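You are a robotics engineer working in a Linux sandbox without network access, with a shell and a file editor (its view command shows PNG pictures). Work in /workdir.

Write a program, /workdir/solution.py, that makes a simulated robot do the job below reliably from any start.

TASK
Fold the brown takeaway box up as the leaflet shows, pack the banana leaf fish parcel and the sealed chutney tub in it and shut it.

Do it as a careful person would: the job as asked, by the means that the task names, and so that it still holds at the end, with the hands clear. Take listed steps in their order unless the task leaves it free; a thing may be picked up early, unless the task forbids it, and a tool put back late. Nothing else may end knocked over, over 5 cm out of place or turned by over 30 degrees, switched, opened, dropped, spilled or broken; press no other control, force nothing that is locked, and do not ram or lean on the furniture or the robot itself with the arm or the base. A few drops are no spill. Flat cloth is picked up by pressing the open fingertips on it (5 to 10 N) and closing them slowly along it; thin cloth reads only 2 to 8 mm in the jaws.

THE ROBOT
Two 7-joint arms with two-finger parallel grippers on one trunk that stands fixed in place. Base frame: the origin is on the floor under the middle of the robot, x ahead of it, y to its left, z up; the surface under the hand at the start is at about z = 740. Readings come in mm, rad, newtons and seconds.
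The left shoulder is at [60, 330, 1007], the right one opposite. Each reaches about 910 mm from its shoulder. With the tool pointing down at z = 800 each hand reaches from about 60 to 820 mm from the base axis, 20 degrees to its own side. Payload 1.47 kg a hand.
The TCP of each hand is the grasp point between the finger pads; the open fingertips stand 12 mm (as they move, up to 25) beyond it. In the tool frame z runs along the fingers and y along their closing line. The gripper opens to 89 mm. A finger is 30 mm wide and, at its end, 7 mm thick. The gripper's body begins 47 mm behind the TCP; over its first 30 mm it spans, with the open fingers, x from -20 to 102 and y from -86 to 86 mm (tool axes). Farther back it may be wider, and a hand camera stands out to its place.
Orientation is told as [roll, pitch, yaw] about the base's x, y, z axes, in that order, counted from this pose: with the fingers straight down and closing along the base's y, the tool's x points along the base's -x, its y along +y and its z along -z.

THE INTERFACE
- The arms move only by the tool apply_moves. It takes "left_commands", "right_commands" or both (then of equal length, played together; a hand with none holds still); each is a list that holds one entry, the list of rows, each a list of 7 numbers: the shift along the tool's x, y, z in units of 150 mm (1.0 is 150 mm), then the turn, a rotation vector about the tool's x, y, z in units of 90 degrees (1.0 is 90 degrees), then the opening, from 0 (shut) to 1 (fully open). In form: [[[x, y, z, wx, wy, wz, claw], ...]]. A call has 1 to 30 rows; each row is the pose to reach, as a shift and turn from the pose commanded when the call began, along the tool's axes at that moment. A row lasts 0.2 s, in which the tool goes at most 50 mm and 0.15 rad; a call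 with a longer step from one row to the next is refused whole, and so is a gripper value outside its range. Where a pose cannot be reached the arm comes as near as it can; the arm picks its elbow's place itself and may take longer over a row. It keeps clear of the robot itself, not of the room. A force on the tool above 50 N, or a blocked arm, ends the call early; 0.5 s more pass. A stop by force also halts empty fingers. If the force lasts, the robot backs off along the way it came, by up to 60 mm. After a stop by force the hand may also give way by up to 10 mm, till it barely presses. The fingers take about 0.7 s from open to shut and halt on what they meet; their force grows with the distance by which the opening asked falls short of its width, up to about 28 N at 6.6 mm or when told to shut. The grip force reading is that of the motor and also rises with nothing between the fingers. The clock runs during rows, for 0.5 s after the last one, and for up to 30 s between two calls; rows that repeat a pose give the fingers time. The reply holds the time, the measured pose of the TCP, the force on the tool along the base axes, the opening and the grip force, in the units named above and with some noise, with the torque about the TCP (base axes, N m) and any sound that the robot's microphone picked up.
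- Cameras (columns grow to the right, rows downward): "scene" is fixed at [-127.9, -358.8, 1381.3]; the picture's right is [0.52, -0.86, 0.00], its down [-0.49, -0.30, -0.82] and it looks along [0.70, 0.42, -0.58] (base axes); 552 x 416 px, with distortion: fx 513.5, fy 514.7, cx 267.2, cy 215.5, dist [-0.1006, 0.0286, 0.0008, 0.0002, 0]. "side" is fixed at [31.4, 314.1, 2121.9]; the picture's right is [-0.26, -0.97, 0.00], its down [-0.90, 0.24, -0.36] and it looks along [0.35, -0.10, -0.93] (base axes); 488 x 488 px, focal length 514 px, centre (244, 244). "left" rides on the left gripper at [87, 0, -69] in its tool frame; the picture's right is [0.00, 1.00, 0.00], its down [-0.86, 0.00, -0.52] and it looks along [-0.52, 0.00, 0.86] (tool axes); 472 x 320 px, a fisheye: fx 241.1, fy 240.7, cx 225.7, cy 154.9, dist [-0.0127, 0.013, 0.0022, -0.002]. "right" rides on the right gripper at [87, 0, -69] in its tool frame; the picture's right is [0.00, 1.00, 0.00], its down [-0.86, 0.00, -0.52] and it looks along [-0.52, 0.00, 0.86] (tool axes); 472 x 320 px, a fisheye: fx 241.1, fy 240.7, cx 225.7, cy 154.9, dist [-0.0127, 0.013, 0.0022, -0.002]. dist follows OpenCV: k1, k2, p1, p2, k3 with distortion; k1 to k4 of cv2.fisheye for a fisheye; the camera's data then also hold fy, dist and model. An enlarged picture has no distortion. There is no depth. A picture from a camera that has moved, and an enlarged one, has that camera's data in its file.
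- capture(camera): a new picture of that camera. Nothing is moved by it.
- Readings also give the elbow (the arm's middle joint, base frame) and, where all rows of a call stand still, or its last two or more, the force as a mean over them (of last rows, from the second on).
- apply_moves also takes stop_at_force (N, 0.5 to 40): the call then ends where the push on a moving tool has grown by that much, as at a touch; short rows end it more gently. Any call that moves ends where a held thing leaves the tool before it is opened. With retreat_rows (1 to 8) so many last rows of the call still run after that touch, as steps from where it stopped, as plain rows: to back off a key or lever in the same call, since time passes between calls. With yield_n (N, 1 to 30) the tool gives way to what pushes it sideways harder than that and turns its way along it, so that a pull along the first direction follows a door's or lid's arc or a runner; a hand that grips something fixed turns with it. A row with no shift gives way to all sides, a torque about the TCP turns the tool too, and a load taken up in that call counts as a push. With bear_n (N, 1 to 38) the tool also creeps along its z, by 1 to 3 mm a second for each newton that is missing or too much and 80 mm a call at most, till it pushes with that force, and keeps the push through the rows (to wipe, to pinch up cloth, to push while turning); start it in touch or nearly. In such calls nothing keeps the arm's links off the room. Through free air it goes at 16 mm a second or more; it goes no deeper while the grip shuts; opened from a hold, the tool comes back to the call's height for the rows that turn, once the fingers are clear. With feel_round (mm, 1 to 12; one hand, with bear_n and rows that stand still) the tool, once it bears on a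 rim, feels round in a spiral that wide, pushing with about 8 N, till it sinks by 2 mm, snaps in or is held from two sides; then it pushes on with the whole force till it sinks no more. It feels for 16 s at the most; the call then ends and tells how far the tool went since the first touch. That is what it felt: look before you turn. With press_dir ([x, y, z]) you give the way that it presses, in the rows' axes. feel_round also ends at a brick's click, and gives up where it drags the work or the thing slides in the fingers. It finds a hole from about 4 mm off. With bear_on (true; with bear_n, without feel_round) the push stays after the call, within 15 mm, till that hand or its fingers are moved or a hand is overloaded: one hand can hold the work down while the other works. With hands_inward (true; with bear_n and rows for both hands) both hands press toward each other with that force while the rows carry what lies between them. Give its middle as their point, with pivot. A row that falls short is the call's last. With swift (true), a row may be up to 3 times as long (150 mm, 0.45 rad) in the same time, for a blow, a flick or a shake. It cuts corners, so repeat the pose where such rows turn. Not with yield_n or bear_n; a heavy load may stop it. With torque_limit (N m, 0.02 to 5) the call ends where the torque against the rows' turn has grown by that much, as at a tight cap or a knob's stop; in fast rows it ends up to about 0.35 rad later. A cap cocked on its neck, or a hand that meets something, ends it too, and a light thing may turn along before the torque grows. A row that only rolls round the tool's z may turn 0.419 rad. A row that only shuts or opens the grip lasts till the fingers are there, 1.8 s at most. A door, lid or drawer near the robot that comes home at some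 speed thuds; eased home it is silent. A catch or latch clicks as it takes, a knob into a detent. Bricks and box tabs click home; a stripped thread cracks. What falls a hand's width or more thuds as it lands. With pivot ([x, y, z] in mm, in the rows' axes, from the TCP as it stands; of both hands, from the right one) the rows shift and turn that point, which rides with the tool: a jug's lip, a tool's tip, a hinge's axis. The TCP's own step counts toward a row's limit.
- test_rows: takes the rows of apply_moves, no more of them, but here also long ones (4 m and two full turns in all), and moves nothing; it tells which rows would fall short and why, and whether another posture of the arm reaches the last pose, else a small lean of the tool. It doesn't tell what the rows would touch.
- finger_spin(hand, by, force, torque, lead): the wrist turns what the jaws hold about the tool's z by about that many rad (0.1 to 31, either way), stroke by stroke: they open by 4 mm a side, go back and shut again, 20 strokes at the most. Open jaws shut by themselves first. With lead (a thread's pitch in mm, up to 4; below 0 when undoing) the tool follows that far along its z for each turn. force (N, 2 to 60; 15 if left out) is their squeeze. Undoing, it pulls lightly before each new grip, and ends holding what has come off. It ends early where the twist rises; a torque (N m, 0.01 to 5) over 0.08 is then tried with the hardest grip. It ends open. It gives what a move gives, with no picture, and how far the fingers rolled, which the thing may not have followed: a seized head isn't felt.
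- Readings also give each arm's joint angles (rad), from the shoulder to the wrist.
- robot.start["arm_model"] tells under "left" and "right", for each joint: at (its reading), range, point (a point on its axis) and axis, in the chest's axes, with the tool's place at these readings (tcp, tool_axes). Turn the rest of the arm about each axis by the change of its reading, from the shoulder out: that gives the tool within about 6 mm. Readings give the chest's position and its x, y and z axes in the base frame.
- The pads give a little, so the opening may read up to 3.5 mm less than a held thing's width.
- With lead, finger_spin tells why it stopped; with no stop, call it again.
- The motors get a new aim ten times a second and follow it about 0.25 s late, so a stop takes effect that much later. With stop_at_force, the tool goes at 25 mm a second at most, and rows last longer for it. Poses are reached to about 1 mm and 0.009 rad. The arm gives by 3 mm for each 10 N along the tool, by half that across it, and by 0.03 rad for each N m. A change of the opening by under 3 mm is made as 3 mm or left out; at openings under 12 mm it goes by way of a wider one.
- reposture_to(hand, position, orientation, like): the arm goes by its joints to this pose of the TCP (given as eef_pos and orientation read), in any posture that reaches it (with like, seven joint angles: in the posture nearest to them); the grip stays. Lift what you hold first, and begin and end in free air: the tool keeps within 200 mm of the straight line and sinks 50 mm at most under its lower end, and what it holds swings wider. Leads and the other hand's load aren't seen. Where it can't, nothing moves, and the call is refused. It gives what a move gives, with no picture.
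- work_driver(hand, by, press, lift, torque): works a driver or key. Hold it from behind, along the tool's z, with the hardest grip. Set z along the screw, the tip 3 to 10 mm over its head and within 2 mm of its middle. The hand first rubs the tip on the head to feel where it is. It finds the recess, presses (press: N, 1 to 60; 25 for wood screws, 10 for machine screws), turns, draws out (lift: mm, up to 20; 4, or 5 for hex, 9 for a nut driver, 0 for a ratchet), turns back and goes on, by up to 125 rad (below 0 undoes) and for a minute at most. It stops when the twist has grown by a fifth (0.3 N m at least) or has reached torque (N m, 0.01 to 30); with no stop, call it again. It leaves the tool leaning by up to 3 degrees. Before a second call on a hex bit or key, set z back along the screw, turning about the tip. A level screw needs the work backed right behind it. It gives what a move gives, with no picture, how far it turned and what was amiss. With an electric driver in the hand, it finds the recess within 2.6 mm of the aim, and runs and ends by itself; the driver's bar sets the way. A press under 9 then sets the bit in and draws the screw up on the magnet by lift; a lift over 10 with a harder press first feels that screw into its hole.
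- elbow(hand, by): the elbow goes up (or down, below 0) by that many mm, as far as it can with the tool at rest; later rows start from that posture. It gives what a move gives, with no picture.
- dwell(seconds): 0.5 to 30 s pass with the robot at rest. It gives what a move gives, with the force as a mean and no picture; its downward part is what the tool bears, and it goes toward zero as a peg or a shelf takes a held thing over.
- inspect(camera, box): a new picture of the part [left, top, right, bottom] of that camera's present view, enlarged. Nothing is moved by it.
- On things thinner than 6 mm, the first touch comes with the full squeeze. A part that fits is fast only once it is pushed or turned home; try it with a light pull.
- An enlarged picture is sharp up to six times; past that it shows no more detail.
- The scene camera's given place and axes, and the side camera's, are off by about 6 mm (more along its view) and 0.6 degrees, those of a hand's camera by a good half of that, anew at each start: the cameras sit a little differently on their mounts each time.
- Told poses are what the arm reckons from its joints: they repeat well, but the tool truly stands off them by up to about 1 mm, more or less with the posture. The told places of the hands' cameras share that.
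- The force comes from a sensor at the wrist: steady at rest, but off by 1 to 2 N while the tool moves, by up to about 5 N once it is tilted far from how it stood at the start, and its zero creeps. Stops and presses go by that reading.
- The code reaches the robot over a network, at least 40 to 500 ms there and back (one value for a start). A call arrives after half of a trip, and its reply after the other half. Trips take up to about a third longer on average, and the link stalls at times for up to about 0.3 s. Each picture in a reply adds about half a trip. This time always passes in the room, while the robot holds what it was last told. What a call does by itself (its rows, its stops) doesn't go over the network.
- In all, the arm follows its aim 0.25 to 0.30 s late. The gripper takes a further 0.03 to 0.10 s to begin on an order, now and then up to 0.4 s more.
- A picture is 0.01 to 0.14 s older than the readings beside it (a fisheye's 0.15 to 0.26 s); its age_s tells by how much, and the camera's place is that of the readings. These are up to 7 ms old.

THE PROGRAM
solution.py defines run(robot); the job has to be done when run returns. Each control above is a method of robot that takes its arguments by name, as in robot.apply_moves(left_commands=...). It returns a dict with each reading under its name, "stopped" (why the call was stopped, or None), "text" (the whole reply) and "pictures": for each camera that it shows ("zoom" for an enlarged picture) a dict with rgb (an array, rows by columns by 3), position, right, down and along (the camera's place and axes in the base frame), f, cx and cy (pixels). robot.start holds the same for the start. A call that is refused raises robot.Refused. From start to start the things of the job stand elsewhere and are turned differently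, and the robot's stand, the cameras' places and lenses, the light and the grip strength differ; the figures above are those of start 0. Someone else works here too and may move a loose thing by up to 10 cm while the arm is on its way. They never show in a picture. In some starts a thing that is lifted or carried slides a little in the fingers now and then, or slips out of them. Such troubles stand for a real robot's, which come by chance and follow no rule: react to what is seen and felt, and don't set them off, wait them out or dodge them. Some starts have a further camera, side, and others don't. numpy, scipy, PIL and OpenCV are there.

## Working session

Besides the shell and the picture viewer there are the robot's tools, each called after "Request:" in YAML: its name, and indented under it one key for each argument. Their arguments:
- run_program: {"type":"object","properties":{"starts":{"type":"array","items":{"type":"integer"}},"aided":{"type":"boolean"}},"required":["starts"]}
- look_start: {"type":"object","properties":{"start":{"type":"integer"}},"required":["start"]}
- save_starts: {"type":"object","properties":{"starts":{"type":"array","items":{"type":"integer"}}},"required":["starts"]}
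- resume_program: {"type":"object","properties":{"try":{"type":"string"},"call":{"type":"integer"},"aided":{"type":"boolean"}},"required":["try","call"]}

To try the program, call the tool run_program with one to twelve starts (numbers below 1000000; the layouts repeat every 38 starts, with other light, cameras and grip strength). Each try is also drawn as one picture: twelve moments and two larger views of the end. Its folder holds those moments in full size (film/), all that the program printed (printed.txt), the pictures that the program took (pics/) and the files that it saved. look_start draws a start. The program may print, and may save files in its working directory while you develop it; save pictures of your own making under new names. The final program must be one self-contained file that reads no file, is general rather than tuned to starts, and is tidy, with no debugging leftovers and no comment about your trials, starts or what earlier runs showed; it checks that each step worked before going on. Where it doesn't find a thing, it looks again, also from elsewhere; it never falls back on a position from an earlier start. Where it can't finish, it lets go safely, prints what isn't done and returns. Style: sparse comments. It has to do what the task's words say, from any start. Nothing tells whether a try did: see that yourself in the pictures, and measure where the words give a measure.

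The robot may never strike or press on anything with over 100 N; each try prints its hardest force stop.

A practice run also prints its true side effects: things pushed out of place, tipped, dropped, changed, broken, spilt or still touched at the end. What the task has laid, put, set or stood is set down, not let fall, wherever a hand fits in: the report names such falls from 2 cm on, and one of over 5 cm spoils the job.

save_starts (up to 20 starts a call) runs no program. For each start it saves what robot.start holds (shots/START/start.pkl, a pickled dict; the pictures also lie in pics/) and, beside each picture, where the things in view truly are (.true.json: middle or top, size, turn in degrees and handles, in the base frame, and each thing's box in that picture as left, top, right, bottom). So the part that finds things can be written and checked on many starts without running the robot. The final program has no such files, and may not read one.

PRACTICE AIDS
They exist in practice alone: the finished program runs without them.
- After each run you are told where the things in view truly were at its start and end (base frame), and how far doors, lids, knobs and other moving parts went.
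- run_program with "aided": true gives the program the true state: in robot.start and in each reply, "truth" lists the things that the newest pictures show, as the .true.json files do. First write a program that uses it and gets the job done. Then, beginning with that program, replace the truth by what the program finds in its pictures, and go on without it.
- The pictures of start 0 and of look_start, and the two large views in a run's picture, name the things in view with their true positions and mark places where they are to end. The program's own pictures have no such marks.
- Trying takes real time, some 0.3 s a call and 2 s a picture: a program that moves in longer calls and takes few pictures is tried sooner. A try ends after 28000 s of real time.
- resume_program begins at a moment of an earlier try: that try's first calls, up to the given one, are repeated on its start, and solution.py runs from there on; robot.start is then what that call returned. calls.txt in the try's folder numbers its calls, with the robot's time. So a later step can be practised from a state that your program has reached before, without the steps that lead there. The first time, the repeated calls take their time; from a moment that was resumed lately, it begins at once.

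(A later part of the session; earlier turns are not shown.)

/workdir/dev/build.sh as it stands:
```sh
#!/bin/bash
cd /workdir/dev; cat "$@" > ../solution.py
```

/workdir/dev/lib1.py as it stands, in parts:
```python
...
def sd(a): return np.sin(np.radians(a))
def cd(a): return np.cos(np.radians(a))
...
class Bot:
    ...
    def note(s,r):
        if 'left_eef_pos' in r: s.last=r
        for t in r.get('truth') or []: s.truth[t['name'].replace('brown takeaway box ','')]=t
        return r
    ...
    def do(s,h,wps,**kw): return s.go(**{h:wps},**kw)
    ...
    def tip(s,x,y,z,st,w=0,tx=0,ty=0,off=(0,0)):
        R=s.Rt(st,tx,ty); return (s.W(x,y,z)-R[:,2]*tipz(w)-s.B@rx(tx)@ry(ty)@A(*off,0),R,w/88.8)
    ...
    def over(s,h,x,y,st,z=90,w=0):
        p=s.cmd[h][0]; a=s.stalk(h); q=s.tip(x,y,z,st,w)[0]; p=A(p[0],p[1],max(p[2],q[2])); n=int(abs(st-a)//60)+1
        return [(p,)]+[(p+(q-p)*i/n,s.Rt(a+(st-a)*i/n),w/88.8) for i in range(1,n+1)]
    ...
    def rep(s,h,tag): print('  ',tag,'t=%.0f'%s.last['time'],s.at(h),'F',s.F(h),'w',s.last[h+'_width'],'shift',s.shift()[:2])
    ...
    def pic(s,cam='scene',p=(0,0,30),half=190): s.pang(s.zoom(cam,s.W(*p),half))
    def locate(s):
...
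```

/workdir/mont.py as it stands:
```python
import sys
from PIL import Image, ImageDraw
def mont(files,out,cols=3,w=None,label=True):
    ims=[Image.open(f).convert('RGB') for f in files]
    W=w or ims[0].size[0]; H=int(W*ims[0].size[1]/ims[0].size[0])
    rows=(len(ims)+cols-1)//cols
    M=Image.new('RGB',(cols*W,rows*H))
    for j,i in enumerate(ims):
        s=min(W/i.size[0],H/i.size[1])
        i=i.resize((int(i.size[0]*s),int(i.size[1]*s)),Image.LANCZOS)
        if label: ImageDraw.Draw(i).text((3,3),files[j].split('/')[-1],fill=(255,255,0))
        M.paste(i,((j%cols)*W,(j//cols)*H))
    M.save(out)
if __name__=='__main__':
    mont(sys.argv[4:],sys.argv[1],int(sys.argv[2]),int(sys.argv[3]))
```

```bash
cd /workdir; ls; ls dev; ls runs | tail -5; cat solution.py
```

```text
dev
geo.py
mont.py
pics
runs
shots
solution.py
start0
build.sh
cam.py
e1.py
e10.py
e11.py
e12.py
e13.py
e14.py
e15.py
e16.py
e17.py
e18.py
e2.py
e3.py
e4.py
e5.py
e6.py
e7.py
e8.py
e9.py
fitk.py
lib0.py
lib1.py
ops0.py
ops1.py
ops2.py
ops3.py
036_start28
037_start28
038_start28
039_start28
040_start28
import numpy as np, cv2, time, re
from scipy.spatial.transform import Rotation as Rot
np.set_printoptions(precision=1,suppress=True,linewidth=200)
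R0=np.diag([-1.,1.,-1.]); HANDS=('left','right'); SG={'left':-1,'right':1}; OUT={'left':270,'right':-270}
def rv(v): return Rot.from_rotvec(v).as_matrix()
def rx(d): return rv([np.radians(d),0,0])
def ry(d): return rv([0,np.radians(d),0])
def rz(d): return rv([0,0,np.radians(d)])
def logr(R): return Rot.from_matrix(R).as_rotvec()
def A(*v): return np.array(v,float)
def sd(a): return np.sin(np.radians(a))
def cd(a): return np.cos(np.radians(a))
norm=np.linalg.norm; I=np.interp
def tipz(w): return -30.04+np.sqrt(55**2-(35.465-(88.8-w)/2)**2)
class Arm:
    def __init__(s,m,chest):
        s.q0=np.array(m['at']); s.lo,s.hi=np.array(m['range']).T
        s.pt=np.array(m['point'])+chest; s.ax=np.array(m['axis'],float); s.ax/=np.linalg.norm(s.ax,axis=1)[:,None]
        s.p=np.array(m['tcp'])+chest; u,_,v=np.linalg.svd(np.array(m['tool_axes']).T); s.R=u@v
    def fk(s,q):
        R=np.eye(3); t=np.zeros(3); P=[];Z=[]
        for i in range(7):
            p=R@s.pt[i]+t; z=R@s.ax[i]; P.append(p); Z.append(z)
            Q=rv(z*(q[i]-s.q0[i])); R=Q@R; t=Q@(t-p)+p
        p=R@s.p+t; P=np.array(P); Z=np.array(Z)
        return p,R@s.R,np.vstack([np.cross(Z,p-P).T,Z.T]),P
    def ik(s,p,R,q,j3=0.):
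        q=np.array(q,float); q[2]=j3; free=[0,1,3,4,5,6]
        for _ in range(80):
            a,B,J,_=s.fk(q); e=np.r_[(p-a)/300,logr(R@B.T)]
            if np.abs(e).max()<1e-4: return q
            J=J[:,free]; J[:3]/=300
            d=np.linalg.solve(J.T@J+1e-3*np.eye(6),J.T@e); q[free]+=d/max(1,np.abs(d).max()/.3)
        return None
class Short(Exception): pass
class Bot:
    def __init__(s,robot):
        s.r=robot; s.last=robot.start; s.cmd={}; s.grip={}; s.truth={}; s.holder=None
        s.note(robot.start)
        if 'left_eef_pos' not in robot.start: s.note(robot.dwell(seconds=.5))
        for h in HANDS:
            s.sync(h); s.grip[h]=min(1.,s.last[h+'_width']/88.8)
            if s.grip[h]<.03: s.grip[h]=0.
    def note(s,r):
        if 'left_eef_pos' in r: s.last=r
        for t in r.get('truth') or []: s.truth[t['name'].replace('brown takeaway box ','')]=t
        return r
    def pose(s,h): return np.array(s.last[h+'_eef_pos']),Rot.from_euler('xyz',s.last[h+'_orientation']).as_matrix()@R0
    def force(s,h): return np.array(s.last[h+'_ft_force'])
    def sync(s,h):
        p,R=s.pose(h); f=s.force(h); s.cmd[h]=(p-.55*f*(norm(f)>4),R)
    def path(s,h,wps,step,astep):
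        p,R=s.cmd[h]; g=s.grip[h]; out=[]
        for w in wps:
            q=p if w[0] is None else np.array(w[0],float); Q=R if len(w)<2 or w[1] is None else w[1]; k=g if len(w)<3 or w[2] is None else w[2]
            d=logr(R.T@Q); n=max(1,int(np.ceil(max(norm(q-p)/step,norm(d)/astep)-1e-9)))
            for i in range(1,n+1): out.append((p+(q-p)*i/n,R@rv(d*i/n),k))
            p,R,g=q,Q,k
        return out
    def go(s,left=None,right=None,step=40,astep=0.13,**kw):
        P={h:s.path(h,w,step,astep) for h,w in (('left',left),('right',right)) if w}
        n=max(map(len,P.values()))
        for h in P: P[h]+= [P[h][-1]]*(n-len(P[h]))
        for i in range(0,n,30):
            a={}
            for h in P:
                p,R=s.cmd[h]
                a[h+'_commands']=[[[*map(float,R.T@(q-p)/150),*map(float,logr(R.T@Q)/(np.pi/2)),float(g)] for q,Q,g in P[h][i:i+30]]]
            r=s.note(s.r.apply_moves(**a,**kw))
            for h in P:
                q,Q,g=P[h][i:i+30][-1]; s.cmd[h]=(q,Q); s.grip[h]=g
            extra=[l for l in r['text'].split('\n') if not re.match(r'(left|right)_|time|chest|(left|right) joints allow|stops so far',l) and 'changed by as much' not in l]
            if extra: print('  !!',extra)
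            short='out of reach' in r['text']
            for h in HANDS:
                if r['stopped'] or (short and h in P) or (norm(s.force(h))<2 and norm(s.cmd[h][0]-s.pose(h)[0])>2.5):
                    if not r['stopped'] and not short: print('  resync',h,s.cmd[h][0]-s.pose(h)[0])
                    s.sync(h)
            if short: print(r['left_joint angles'],r['right_joint angles']); raise Short()
            if r['stopped']: break
        return r
    def do(s,h,wps,**kw): return s.go(**{h:wps},**kw)
    def posture(s,h,p,R,j3=0.):
        arm=Arm(s.r.start['arm_model'][h],A(0,0,1007)); sg=-SG[h]
        j1=-sg*np.arctan2(p[1]-sg*330,p[0]-60)
        q=arm.ik(p,R,[j1,.2,0,2.,0,.8,0],j3); q[6]=(q[6]+np.pi)%(2*np.pi)-np.pi
        s.note(s.r.reposture_to(hand=h,position=[*map(float,p)],orientation=[*map(float,Rot.from_matrix(R@R0).as_euler('xyz'))],like=[*map(float,q)]))
        s.sync(h)
    # box frame
    def W(s,x,y,z): return s.c+s.B@A(x,y,z)
    def Rt(s,st,tx=0,ty=0): return s.B@rx(tx)@ry(ty)@rz(90+st)@R0
    def tip(s,x,y,z,st,w=0,tx=0,ty=0,off=(0,0)):
        R=s.Rt(st,tx,ty); return (s.W(x,y,z)-R[:,2]*tipz(w)-s.B@rx(tx)@ry(ty)@A(*off,0),R,w/88.8)
    def at(s,h):
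        p,R=s.pose(h); return s.B.T@(p+R[:,2]*tipz(s.last[h+'_width'])-s.c)-s.shift()
    def shift(s):
        if not s.holder: return np.zeros(3)
        d=s.B.T@(s.pose(s.holder[0])[0]-s.holder[1]); d[2]=0; return d
    def F(s,h): return s.B.T@s.force(h)
    def stalk(s,h):
        x=s.B.T@s.cmd[h][1][:,0]; a=np.degrees(np.arctan2(x[0],-x[1]))
        return (a+45)%360-45 if h=='left' else (a-45)%360-315
    def over(s,h,x,y,st,z=90,w=0):
        p=s.cmd[h][0]; a=s.stalk(h); q=s.tip(x,y,z,st,w)[0]; p=A(p[0],p[1],max(p[2],q[2])); n=int(abs(st-a)//60)+1
        return [(p,)]+[(p+(q-p)*i/n,s.Rt(a+(st-a)*i/n),w/88.8) for i in range(1,n+1)]
    def turn(s,h,st):
        p,R=s.cmd[h]; a=s.stalk(h); n=int(abs(st-a)//60)+1
        s.do(h,[(p,s.Rt(a+(st-a)*i/n)) for i in range(1,n+1)],astep=.4 if abs(R[2,2]+1)<1e-4 else .13)
    def hold(s,h,x,y,st,f=26,w=0,tx=0,ty=0):
        z=3+6*abs(sd(tx))+15*abs(sd(ty))
        p=s.tip(x,y,z,st,w,tx,ty)[0]; u=A(60,-330*SG[h],p[2])-p; u/=norm(u)
        s.do(h,[s.tip(x,y,z+5,st,w,tx,ty)]); p0=s.pose(h)[0]
        q=p+0.22*f*u-A(0,0,.45*f)
        s.do(h,[(p,),(q,),(q,)],step=5)
        k=f/max(s.force(h)[2],f/1.8)
        if k>1.1: q=p+(q-p)*k; s.do(h,[(q,),(q,)],step=5)
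        d=s.pose(h)[0]-p0; d[2]=0; s.c=s.c+d; s.holder=(h,s.pose(h)[0]); print('hold',h,d[:2],s.F(h))
    def drag(s,h,x,y,dx,dy,st):
        s.do(h,s.over(h,x,y,st)+[s.tip(x,y,6,st),s.tip(x,y,1,st)])
        p0=s.pose(h)[0]; p=s.cmd[h][0]
        s.do(h,[(p,)]*7+[(p+s.B@A(dx,dy,0),),(None,)],step=10,bear_n=10); s.sync(h)
        d=s.pose(h)[0]-p0; d[2]=0; s.c=s.c+d; print('drag',d,s.F(h))
        s.do(h,[(s.pose(h)[0]+A(0,0,25),)]); s.sync(h)
    def unhold(s,z=90):
        h=s.holder[0]; s.c=s.c+s.B@s.shift(); s.holder=None; p=s.pose(h)[0]
        return [((s.cmd[h][0]+p)/2,),(p+A(0,0,1),),(p+A(0,0,8),),(p+A(0,0,z),)]
    # dev
    def rep(s,h,tag): print('  ',tag,'t=%.0f'%s.last['time'],s.at(h),'F',s.F(h),'w',s.last[h+'_width'],'shift',s.shift()[:2])
    def pang(s,r):
        T={t['name'].replace('brown takeaway box ',''):t for t in r.get('truth') or []}
        b=T.get('brown takeaway box')
        print('   ',b and '%d,%d,%d y%d t%d'%(*b['centre'],b['yaw'],b['tilt']),' '.join(sorted('%s=%d'%(''.join(w[0] for w in n.split()).upper(),t['now']) for n,t in T.items() if abs(t.get('now',0))>=1)))
    def zoom(s,cam,p,half=60):
        if not hasattr(s,'cams'): s.cams={}
        if cam not in s.cams: s.cams[cam]=s.r.start['pictures'].get(cam) or s.r.capture(camera=cam)['pictures'][cam]
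        c=s.cams[cam]
        d=np.array(p)-c['position']; z=d@c['along']; u=c['cx']+c['f']*(d@c['right'])/z; v=c['cy']+c['f']*(d@c['down'])/z
        k=half*c['f']/z
        H,W=c['rgb'].shape[:2]
        return s.note(s.r.inspect(camera=cam,box=[int(max(0,u-k)),int(max(0,v-k*.75)),int(min(W,u+k)),int(min(H,v+k*.75))]))
    def pic(s,cam='scene',p=(0,0,30),half=190): s.pang(s.zoom(cam,s.W(*p),half))
    def locate(s):
        r=s.note(s.r.capture(camera='side')); s.pang(r)
        T_=s.truth; b=T_['brown takeaway box']; yaw=b['yaw']
        for n,k in (('lid',0),('back wall',0),('front wall',180)):
            if n in T_:
                a=T_[n]['axis']; y=np.degrees(np.arctan2(a[1],a[0]))+k; yaw=yaw+((y-yaw+180)%360-180); break
        s.c=A(b['centre'][0],b['centre'][1],740); s.yaw=yaw; s.B=rz(yaw)
        if s.holder: s.holder=(s.holder[0],s.pose(s.holder[0])[0])
def floor(b,h,x,y,st,**kw):
    b.do(h,[b.tip(x,y,z,st,**kw) for z in (6,3,1.5,0,-1,-2,-2)])
    z0=b.B.T@(b.pose(h)[0]-b.tip(x,y,0,st,**kw)[0]); print('   z0 %.1f'%z0[2],b.F(h)); return z0[2]
def side(b,h,sg,st,end=152,wait=8):
    z0=floor(b,h,sg*170,0,st)
    def P(th):
        r=50-I(th,[0,20,60],[9,9,6])
        return b.tip(sg*(99+r*cd(th)+1.45*sd(th)+16),0,z0+1.45+(r+I(th,[0,20,60],[9,6,0]))*sd(th)-1.45*cd(th)-.6*(th==0),st)
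    b.do(h,[P(0),P(0)],step=4); b.rep(h,0)
    b.do(h,[P(t) for t in np.linspace(5,end,24)]+[P(end)]); b.rep(h,end); b.note(b.r.dwell(seconds=wait))
    b.do(h,[P(125),b.tip(sg*120,0,60,st),b.tip(sg*120,0,90,st)])
def ear(b,h,sx,sy,st,end=148,a=-20,z=14,wait=8):
    def P(ph,d=1.5,z=z,r=44):
        n=A(cd(ph),sd(ph)); e=A(-sd(ph),cd(ph))
        c=e*r+n*(1.45-d)+A(16*np.clip(n[0]*4,-1,1),9*np.clip(n[1]*4,-1,1))
        return b.tip(sx*(99+c[0]),sy*(83.2+c[1]),z,st)
    b.do(h,[P(a-5,-14,90,30),P(a-5,-14,z,30)]+[P(t) for t in list(range(a,end,10))+[end]*2],step=25)
    assert norm(b.F(h))<8
    b.note(b.r.dwell(seconds=wait))
    b.do(h,[P(t) for t in (end-15,end-30,100,90,80)]+[P(80,-4),P(80,-6,90)])
def reset(b,h,sg,st):
    b.do(h,[b.tip(sg*135,0,90,st),b.tip(sg*135,0,30,st),b.tip(sg*120,0,30,st)]+[b.tip(sg*112,0,30,st)]*8+[b.tip(sg*130,0,30,st),b.tip(sg*130,0,90,st)],step=25)
def pair(b,h,X,near,far):
    d=A(*far)-near; m=(A(*far)+near)/2
    return b.tip(X,m[0],m[1],OUT[h],w=norm(d),tx=np.degrees(np.arctan2(d[1],d[0])))
def crank(b,h,X):
    st=0; z0=floor(b,h,X,-216,st)
    b.do(h,[b.tip(X,-198.5,z0-.6,st)]*2,step=4); b.rep(h,0); ref=b.at(h)[1]+191
    def P(th,c,dz=0): return b.tip(X,-86.6-(104.4-c)*cd(th)-1.45*sd(th)+ref,z0+max(3*(dz>0),(104.4-c)*sd(th)-dz),st)
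    b.do(h,[P(t,I(t,[0,15,30],[8,5.5,4.5])) for t in (1,2.5,4,6,9,12,15,18,21,24,27,30)]); b.note(b.r.dwell(seconds=4)); b.rep(h,30)
    b.do(h,[P(t,3) for t in (24,18,12)]+[b.tip(X,-216,16,st),b.tip(X,-216,z0+3,st)])
    b.do(h,[P(t,I(t,[8,20,33,48,70],[3,6,11,14,15]),10) for t in (7,7,10,13,16,20,24,28,33,38,43,48,55,62,70)],step=8); b.rep(h,70); b.pic(p=(0,-90,50),half=130)
    def Q(a,s,r=46):
        f=a+s
        return b.tip(X,-86.6-50*cd(a)-r*cd(f)-1.45*sd(f)+ref+I(f,[175,205],[0,24]),z0+1.45+50*sd(a)+r*sd(f)-1.45*cd(f),st)
    for seg in ([(58,50),(72,48),(88,46)],[(90,60),(90,75)],[(90,90),(90,102)],[(90,114),(90,126)],[(90,136),(90,145)]):
        b.do(h,[Q(*k) for k in seg],step=7); b.rep(h,seg[-1]); b.pic(p=(0,-90,50),half=130)
        assert norm(b.F(h))<22
    b.note(b.r.dwell(seconds=6))
    b.do(h,[Q(86,116),Q(80,90),Q(65,70),b.tip(X,-95,125,st)]); b.pic(p=(0,-90,50),half=130)
def fold(b,h,hinge,d,L,st,end,wait=8,pre=9):
    hinge=A(*hinge); d=A(*d)
    z0=floor(b,h,*(hinge+d*(L+22)),st)
    def P(th):
        r=L-I(th,[0,20,60],[pre,pre,6])
        return b.tip(*(hinge+d*(r*cd(th)+1.45*sd(th)+16)),z0+1.45+(r+I(th,[0,20,60],[pre,pre-3,0]))*sd(th)-1.45*cd(th)-.6*(th==0),st)
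    b.do(h,[P(0),P(0)],step=4); b.rep(h,0)
    b.do(h,[P(t) for t in np.linspace(5,end,24)]+[P(end)]); b.rep(h,end); b.note(b.r.dwell(seconds=wait)); b.pic(p=(*hinge,20),half=120)
    b.do(h,[P(125),P(100),b.tip(*(hinge+d*28),L+8,st),b.tip(*(hinge+d*28),90,st)])
def carry(b,h,c,yaw):
    st=OUT[h]
    b.do(h,b.over(h,0,-83,st,w=45)+[b.tip(0,-83,20,st,45)]); p=b.tip(0,-83,20,st,9)
    b.do(h,[(p[0],p[1],0)]*4); print('w',b.last[h+'_width'])
    b.c=A(*c,740); b.yaw=yaw; b.B=rz(yaw); p=b.tip(0,-83,20,st,9)
    b.do(h,[(p[0],p[1],0)],step=15,astep=.06)
    b.do(h,[b.tip(0,-83,20,st,40)]*3+[b.tip(0,-83,100,st,40)])
def run(robot):
    b=Bot(robot); b.locate()
    h='left'; X=-30; st=180; z0=.5
    def P(th,c,dz=0): return b.tip(X,86.6+(213.9-c)*cd(th)+1.45*sd(th)+16,z0+max(-.6,(213.9-c)*sd(th)-dz),st)
    b.do(h,[P(0,6)]*2,step=4); b.rep(h,0)
    for seg in ((.5,1,2,3,4.5,6,8,10,13,16,19,22,26,30),(33,36,39,42,45),(48,51,54,57,60),(64,68,72,76,80,85,90,95)):
        b.do(h,[P(t,I(t,[0,25,55,75],[6,5,5,1]),I(t,[55,90],[0,30])) for t in seg]); b.rep(h,seg[-1]); b.pic(p=(0,150,100),half=220)
    b.note(b.r.dwell(seconds=8))
    def Q(d,r=140): return b.tip(X,86.6-r*sd(d)+1.45*cd(d)+16*I(d,[70,90],[1,0]),51.45+r*cd(d)+1.45*sd(d),st)
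    b.do(h,[Q(d) for d in (8,12,16,20)]); b.rep(h,20); b.pic(p=(0,50,100),half=220)
```

Request:
resume_program:
  try: "040_start28"
  call: 230
  aided: true

```text
start 28: the program ran to its end; ended at 494 s after 14 calls; force stops 0; side effects: fish box front is still touched; fish box inner is still touched; picture: runs/041_start28/film.png
truly, at the start (base frame, mm): brown takeaway box middle [394.0, 131.0, 741.0], turned -92.0 degrees; banana leaf fish parcel middle [328.0, -192.0, 758.0], turned 137.0 degrees; brown takeaway box inside top [396.0, 131.0, 743.0], turned -92.0 degrees; sealed chutney tub middle [393.0, -122.0, 760.0], turned 137.0 degrees; small steel tray middle [352.0, -166.0, 746.0], turned 137.0 degrees; brown takeaway box back wall middle [506.0, 127.0, 741.0], turned to -0.0 degrees (shut 90.0, open 0.0); brown takeaway box right back ear middle [501.0, 4.0, 741.0], turned to 0.0 degrees (shut 90.0, open 0.0); brown takeaway box right side middle [390.0, 7.0, 741.0], turned to 0.0 degrees (shut 90.0, open 0.0); brown takeaway box left side middle [398.0, 255.0, 741.0], turned to 0.0 degrees (shut 90.0, open 0.0); brown takeaway box left back ear middle [509.0, 251.0, 741.0], turned to 0.0 degrees (shut 90.0, open 0.0); brown takeaway box front wall middle [282.0, 135.0, 741.0], turned to -0.0 degrees (shut 90.0, open 0.0); brown takeaway box left front ear middle [286.0, 259.0, 741.0], turned to -0.0 degrees (shut 90.0, open 0.0); brown takeaway box lid middle [612.0, 124.0, 741.0], turned to 0.0 degrees (shut 90.0, open 0.0); brown takeaway box wall top middle [254.0, 136.0, 741.0], turned to -0.0 degrees (shut 90.0, open 0.0); brown takeaway box right front ear middle [277.0, 11.0, 741.0], turned to -0.0 degrees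 (shut 90.0, open 0.0); brown takeaway box right lid wing middle [612.0, 10.0, 741.0], turned to 0.0 degrees (shut 90.0, open 0.0)
truly, at the end (base frame, mm): brown takeaway box middle [326.0, 105.0, 742.0], turned -88.0 degrees; banana leaf fish parcel middle [328.0, -192.0, 758.0], turned 137.0 degrees; brown takeaway box inside top [328.0, 105.0, 743.0], turned -88.0 degrees; sealed chutney tub middle [393.0, -122.0, 760.0], turned 137.0 degrees; brown takeaway box wall top middle [243.0, 102.0, 793.0], turned to 88.1 degrees (shut 90.0, open 0.0); brown takeaway box inner wall middle [246.0, 102.0, 768.0], turned to 92.4 degrees (shut 90.0, open 0.0); brown takeaway box front wall middle [240.0, 102.0, 768.0], turned to 89.5 degrees (shut 90.0, open 0.0); brown takeaway box right front ear middle [245.0, 32.0, 768.0], turned to 89.6 degrees (shut 90.0, open 0.0); brown takeaway box left side middle [323.0, 204.0, 767.0], turned to 89.8 degrees (shut 90.0, open 0.0); brown takeaway box right side middle [330.0, 6.0, 767.0], turned to 89.8 degrees (shut 90.0, open 0.0); brown takeaway box left back ear middle [410.0, 179.0, 767.0], turned to 83.6 degrees (shut 90.0, open 0.0); brown takeaway box right back ear middle [415.0, 37.0, 767.0], turned to 83.9 degrees (shut 90.0, open 0.0); brown takeaway box back wall middle [438.0, 109.0, 743.0], turned to 3.7 degrees (shut 90.0, open 0.0); brown takeaway box left lid wing middle [532.0, 207.0, 792.0], turned to 88.6 degrees (shut 90.0, open 0.0); brown takeaway box lid middle [539.0, 112.0, 773.0], turned to 17.0 degrees (shut 90.0, open 0.0); brown takeaway box right lid wing middle [539.0, 18.0, 792.0], turned to 90.3 degrees (shut 90.0, open 0.0)
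truly, parts that move: brown takeaway box back wall turns from 90 (shut) to 0 (open) degrees: -0 at the start, -0.1 to 3.7 on the way, 3.7 at the end; brown takeaway box right back ear turns from 90 (shut) to 0 (open) degrees: 0 at the start, 0 to 84 on the way, 83.9 at the end; brown takeaway box right side turns from 90 (shut) to 0 (open) degrees: 0 at the start, 0 to 89.9 on the way, 89.8 at the end; brown takeaway box left side turns from 90 (shut) to 0 (open) degrees: 0 at the start, 0 to 89.8 on the way, 89.8 at the end; brown takeaway box left back ear turns from 90 (shut) to 0 (open) degrees: 0 at the start, 0 to 83.7 on the way, 83.6 at the end; brown takeaway box front wall turns from 90 (shut) to 0 (open) degrees: -0 at the start, -0 to 90.3 on the way, 89.5 at the end; brown takeaway box left front ear turns from 90 (shut) to 0 (open) degrees: -0 at the start, -0 to -0 on the way, -0 at the end; brown takeaway box lid turns from 90 (shut) to 0 (open) degrees: 0 at the start, 0 to 42.9 on the way, 17 at the end
    326,104,742 y-88 t0 FW=89 IW=92 LBE=83 LF=91 LLW=88 LS=89 RBE=83 RFE=89 RLW=90 RS=89 WT=88
   0 t=474 [-31.7 312.2   1.5] F [-0.3  6.  -0.3] w 0.0 shift [0. 0.]
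   30 t=477 [-31.5 284.  104.7] F [-0.3  3.7  0.2] w 0.0 shift [0. 0.]
    324,105,742 y-88 t0 FW=89 IW=92 L=17 LBE=83 LF=91 LLW=88 LS=89 RBE=83 RFE=89 RLW=90 RS=89 WT=88
   45 t=479 [-30.5 249.7 147.5] F [-0.4  2.1 -0.6] w 0.0 shift [0. 0.]
    326,105,743 y-88 t0 FW=90 IW=92 L=32 LBE=83 LF=91 LLW=88 LS=89 RBE=83 RFE=89 RLW=90 RS=89 WT=88
   60 t=481 [-30.9 207.9 177.3] F [-0.1  1.7 -0.9] w 0.0 shift [0. 0.]
    326,105,744 y-88 t1 FW=90 IW=92 L=42 LBE=83 LF=91 LLW=88 LS=89 RBE=83 RFE=89 RLW=90 RS=89 WT=88
   95 t=484 [-30.6  84.1 182.1] F [-0.3  0.4 -0.4] w 0.0 shift [0. 0.]
    326,105,742 y-88 t0 BW=3 FW=89 IW=92 L=17 LBE=83 LLW=88 LS=89 RBE=83 RFE=89 RLW=90 RS=89 WT=88
   20 t=494 [-31.   54.8 183.1] F [-0.1  0.6 -0.8] w 0.0 shift [0. 0.]
    326,105,742 y-88 t0 BW=3 FW=89 IW=92 L=17 LBE=83 LLW=88 LS=89 RBE=83 RFE=89 RLW=90 RS=89 WT=88
```

```bash
cd /workdir/dev; cat e14.py e15.py e17.py
```

```text
def clamp(b,h,X):
    def N(y,z,w,t): return pair(b,h,X,A(y,z),A(y+w*cd(t),z+w*sd(t)))
    def play(wps,**kw):
        for k in range(3):
            r=b.do(h,wps,**kw)
            if not r['stopped']: break
            wps=wps[-1:]
    p=N(-132,26,86,26); b.do(h,[(p[0]+A(0,0,70),p[1],p[2]),p])
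    b.do(h,[N(-112,32,86,27),N(-89,40,86,28),N(-89,40,86,28),N(-89,40,48,28),N(-89,40,48,28),N(-89,40,48,28)],step=10); b.rep(h,'up')
    for seg in ([(-89,34,48,20),(-89,26,47,14)],[(-88.5,20,43,9),(-88,14,35,2)],[(-88,9,27,-2)]*2):
        play([N(*k) for k in seg],step=4,astep=.05); b.rep(h,(seg[-1],b.last[h+'_grip_force']))
    for t in (-2,2,6,10,10,5,0,0):
        w=b.last[h+'_width']; p=N(-88,9,w,t)
        play([(p[0],p[1],0)]*5,step=4,astep=.03); b.rep(h,(t,b.last[h+'_grip_force'])); b.pic(p=(0,-80,30),half=110)
        assert norm(b.F(h))<30
    b.do(h,[b.tip(X,-83,12,OUT[h],88)]*5); b.pic(p=(0,-90,50),half=130)
def run(robot):
    b=Bot(robot); b.locate(); b.holder=('left',b.pose('left')[0]); h='right'
    b.do('right',[b.tip(40,-200,130,0)]); b.turn('right',-270)
    clamp(b,h,20)
def run(robot):
    b=Bot(robot); b.locate(); b.holder=('left',b.pose('left')[0]); h='right'
    b.do(h,[b.tip(20,-83,90,-270,88),b.tip(20,-80,70,-270,0),b.tip(20,-80,70,-270,0),b.tip(20,-80,58,-270,0)]); b.pic(p=(50,-80,20),half=60)
    for z in (53,50,46,42):
        r=b.do(h,[b.tip(20,-80,z,-270,0)]*3,step=2); b.rep(h,z); b.pic(p=(50,-80,20),half=60)
    print(r['text'],list(r))
    b.do(h,[b.tip(20,-80,100,-270,0)]); b.pic(p=(50,-80,20),half=60)
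def run(robot):
    b=Bot(robot); b.locate()
    b.posture('right',b.W(0,-83,140),b.Rt(-270))
    carry(b,'right',(330,110),-90); b.locate()
    b.do('right',b.over('right',158,232,-270,120))
    b.posture('left',b.W(-55,232,140),b.Rt(270))
    b.do('left',b.over('left',-55,232,270,40)); b.hold('left',-55,232,270)
    fold(b,'right',(94.4,232),(1,0),41.8,-270,155)
    b.go(left=b.unhold()); b.locate()
    b.go(left=b.over('left',-158,232,270),right=b.over('right',55,232,-270))
    b.hold('right',55,232,-270)
    fold(b,'left',(-94.4,232),(-1,0),41.8,270,155)
    b.go(right=b.unhold()); b.locate()
    b.do('left',b.over('left',-15,362,180))
    b.do('right',b.over('right',25,175,-270))
    b.hold('right',25,175,-270)
    fold(b,'left',(-15,299.3),(0,1),41.2,180,155,pre=10)
    b.go(right=b.unhold()); b.locate(); b.pic(p=(0,200,20))
```

```bash
cd /workdir; ls runs/041_start28/pics; python3 mont.py pics/a.png 3 520 $(ls runs/041_start28/pics/*zoom*.png | tail -6)
```

```text
281_side.json
281_side.png
284_scene.json
284_scene.png
285_zoom.json
285_zoom.png
287_zoom.json
287_zoom.png
289_zoom.json
289_zoom.png
291_zoom.json
291_zoom.png
294_zoom.json
294_zoom.png
```

View /workdir/pics/a.png

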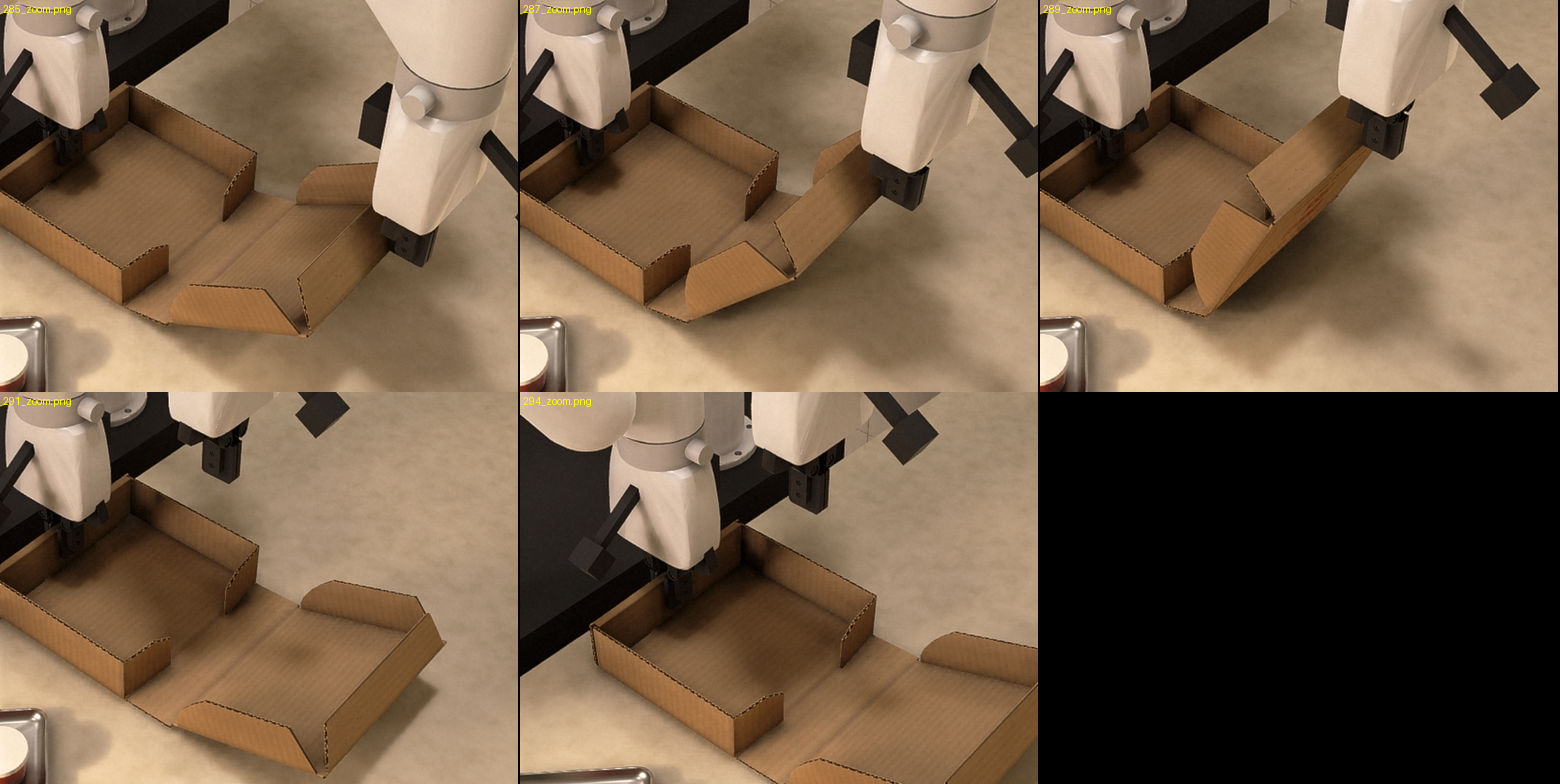

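```bash
cd /workdir/dev
cat > e19.py <<'E'
def run(robot):
    b=Bot(robot); b.locate()
    b.do('left',[b.tip(-30,330,90,180)])
    h='right'; st=-270
    b.do(h,[b.tip(0,-83,20,st,40)]*3+[b.tip(0,-83,70,st,40),b.tip(55,-83,70,st,40),b.tip(55,-83,20,st,40)]); p=b.tip(55,-83,20,st,9)
    b.do(h,[(p[0],p[1],0)]*4); b.rep(h,'hold')
    h='left'; st=0
    b.do(h,b.over(h,-94.4,215,st,110,36))
    def P(th,w,back=0,g=None):
        y,z=108.4,15; t=I(th,[0,88],[-35,45])
        p,R,k=b.tip(-94.4,86.6+y*cd(th)-z*sd(th),1.45+y*sd(th)+z*cd(th),st,w,tx=t)
        return (p-R[:,2]*back,R,k if g is None else g)
    b.do(h,[P(0,36,70),P(0,36)],step=20); b.do(h,[P(0,3,g=0)]*4); b.rep(h,0); b.pic(p=(0,150,50),half=220)
    for seg in ((10,20,30),(40,50,60),(70,80,88)):
        b.do(h,[P(t,3,g=0) for t in seg],step=10,astep=.08); b.rep(h,seg[-1]); b.pic(p=(0,120,100),half=220)
    b.note(b.r.dwell(seconds=8))
    b.do(h,[P(t,3,g=0) for t in (80,70,60,50)],step=10,astep=.08); b.rep(h,50)
    b.do(h,[P(50,36)]*3+[P(50,36,60)]); b.pic(p=(0,120,100),half=220)
E
./build.sh lib1.py ops2.py ops3.py e19.py
```

```text
(no output)
```

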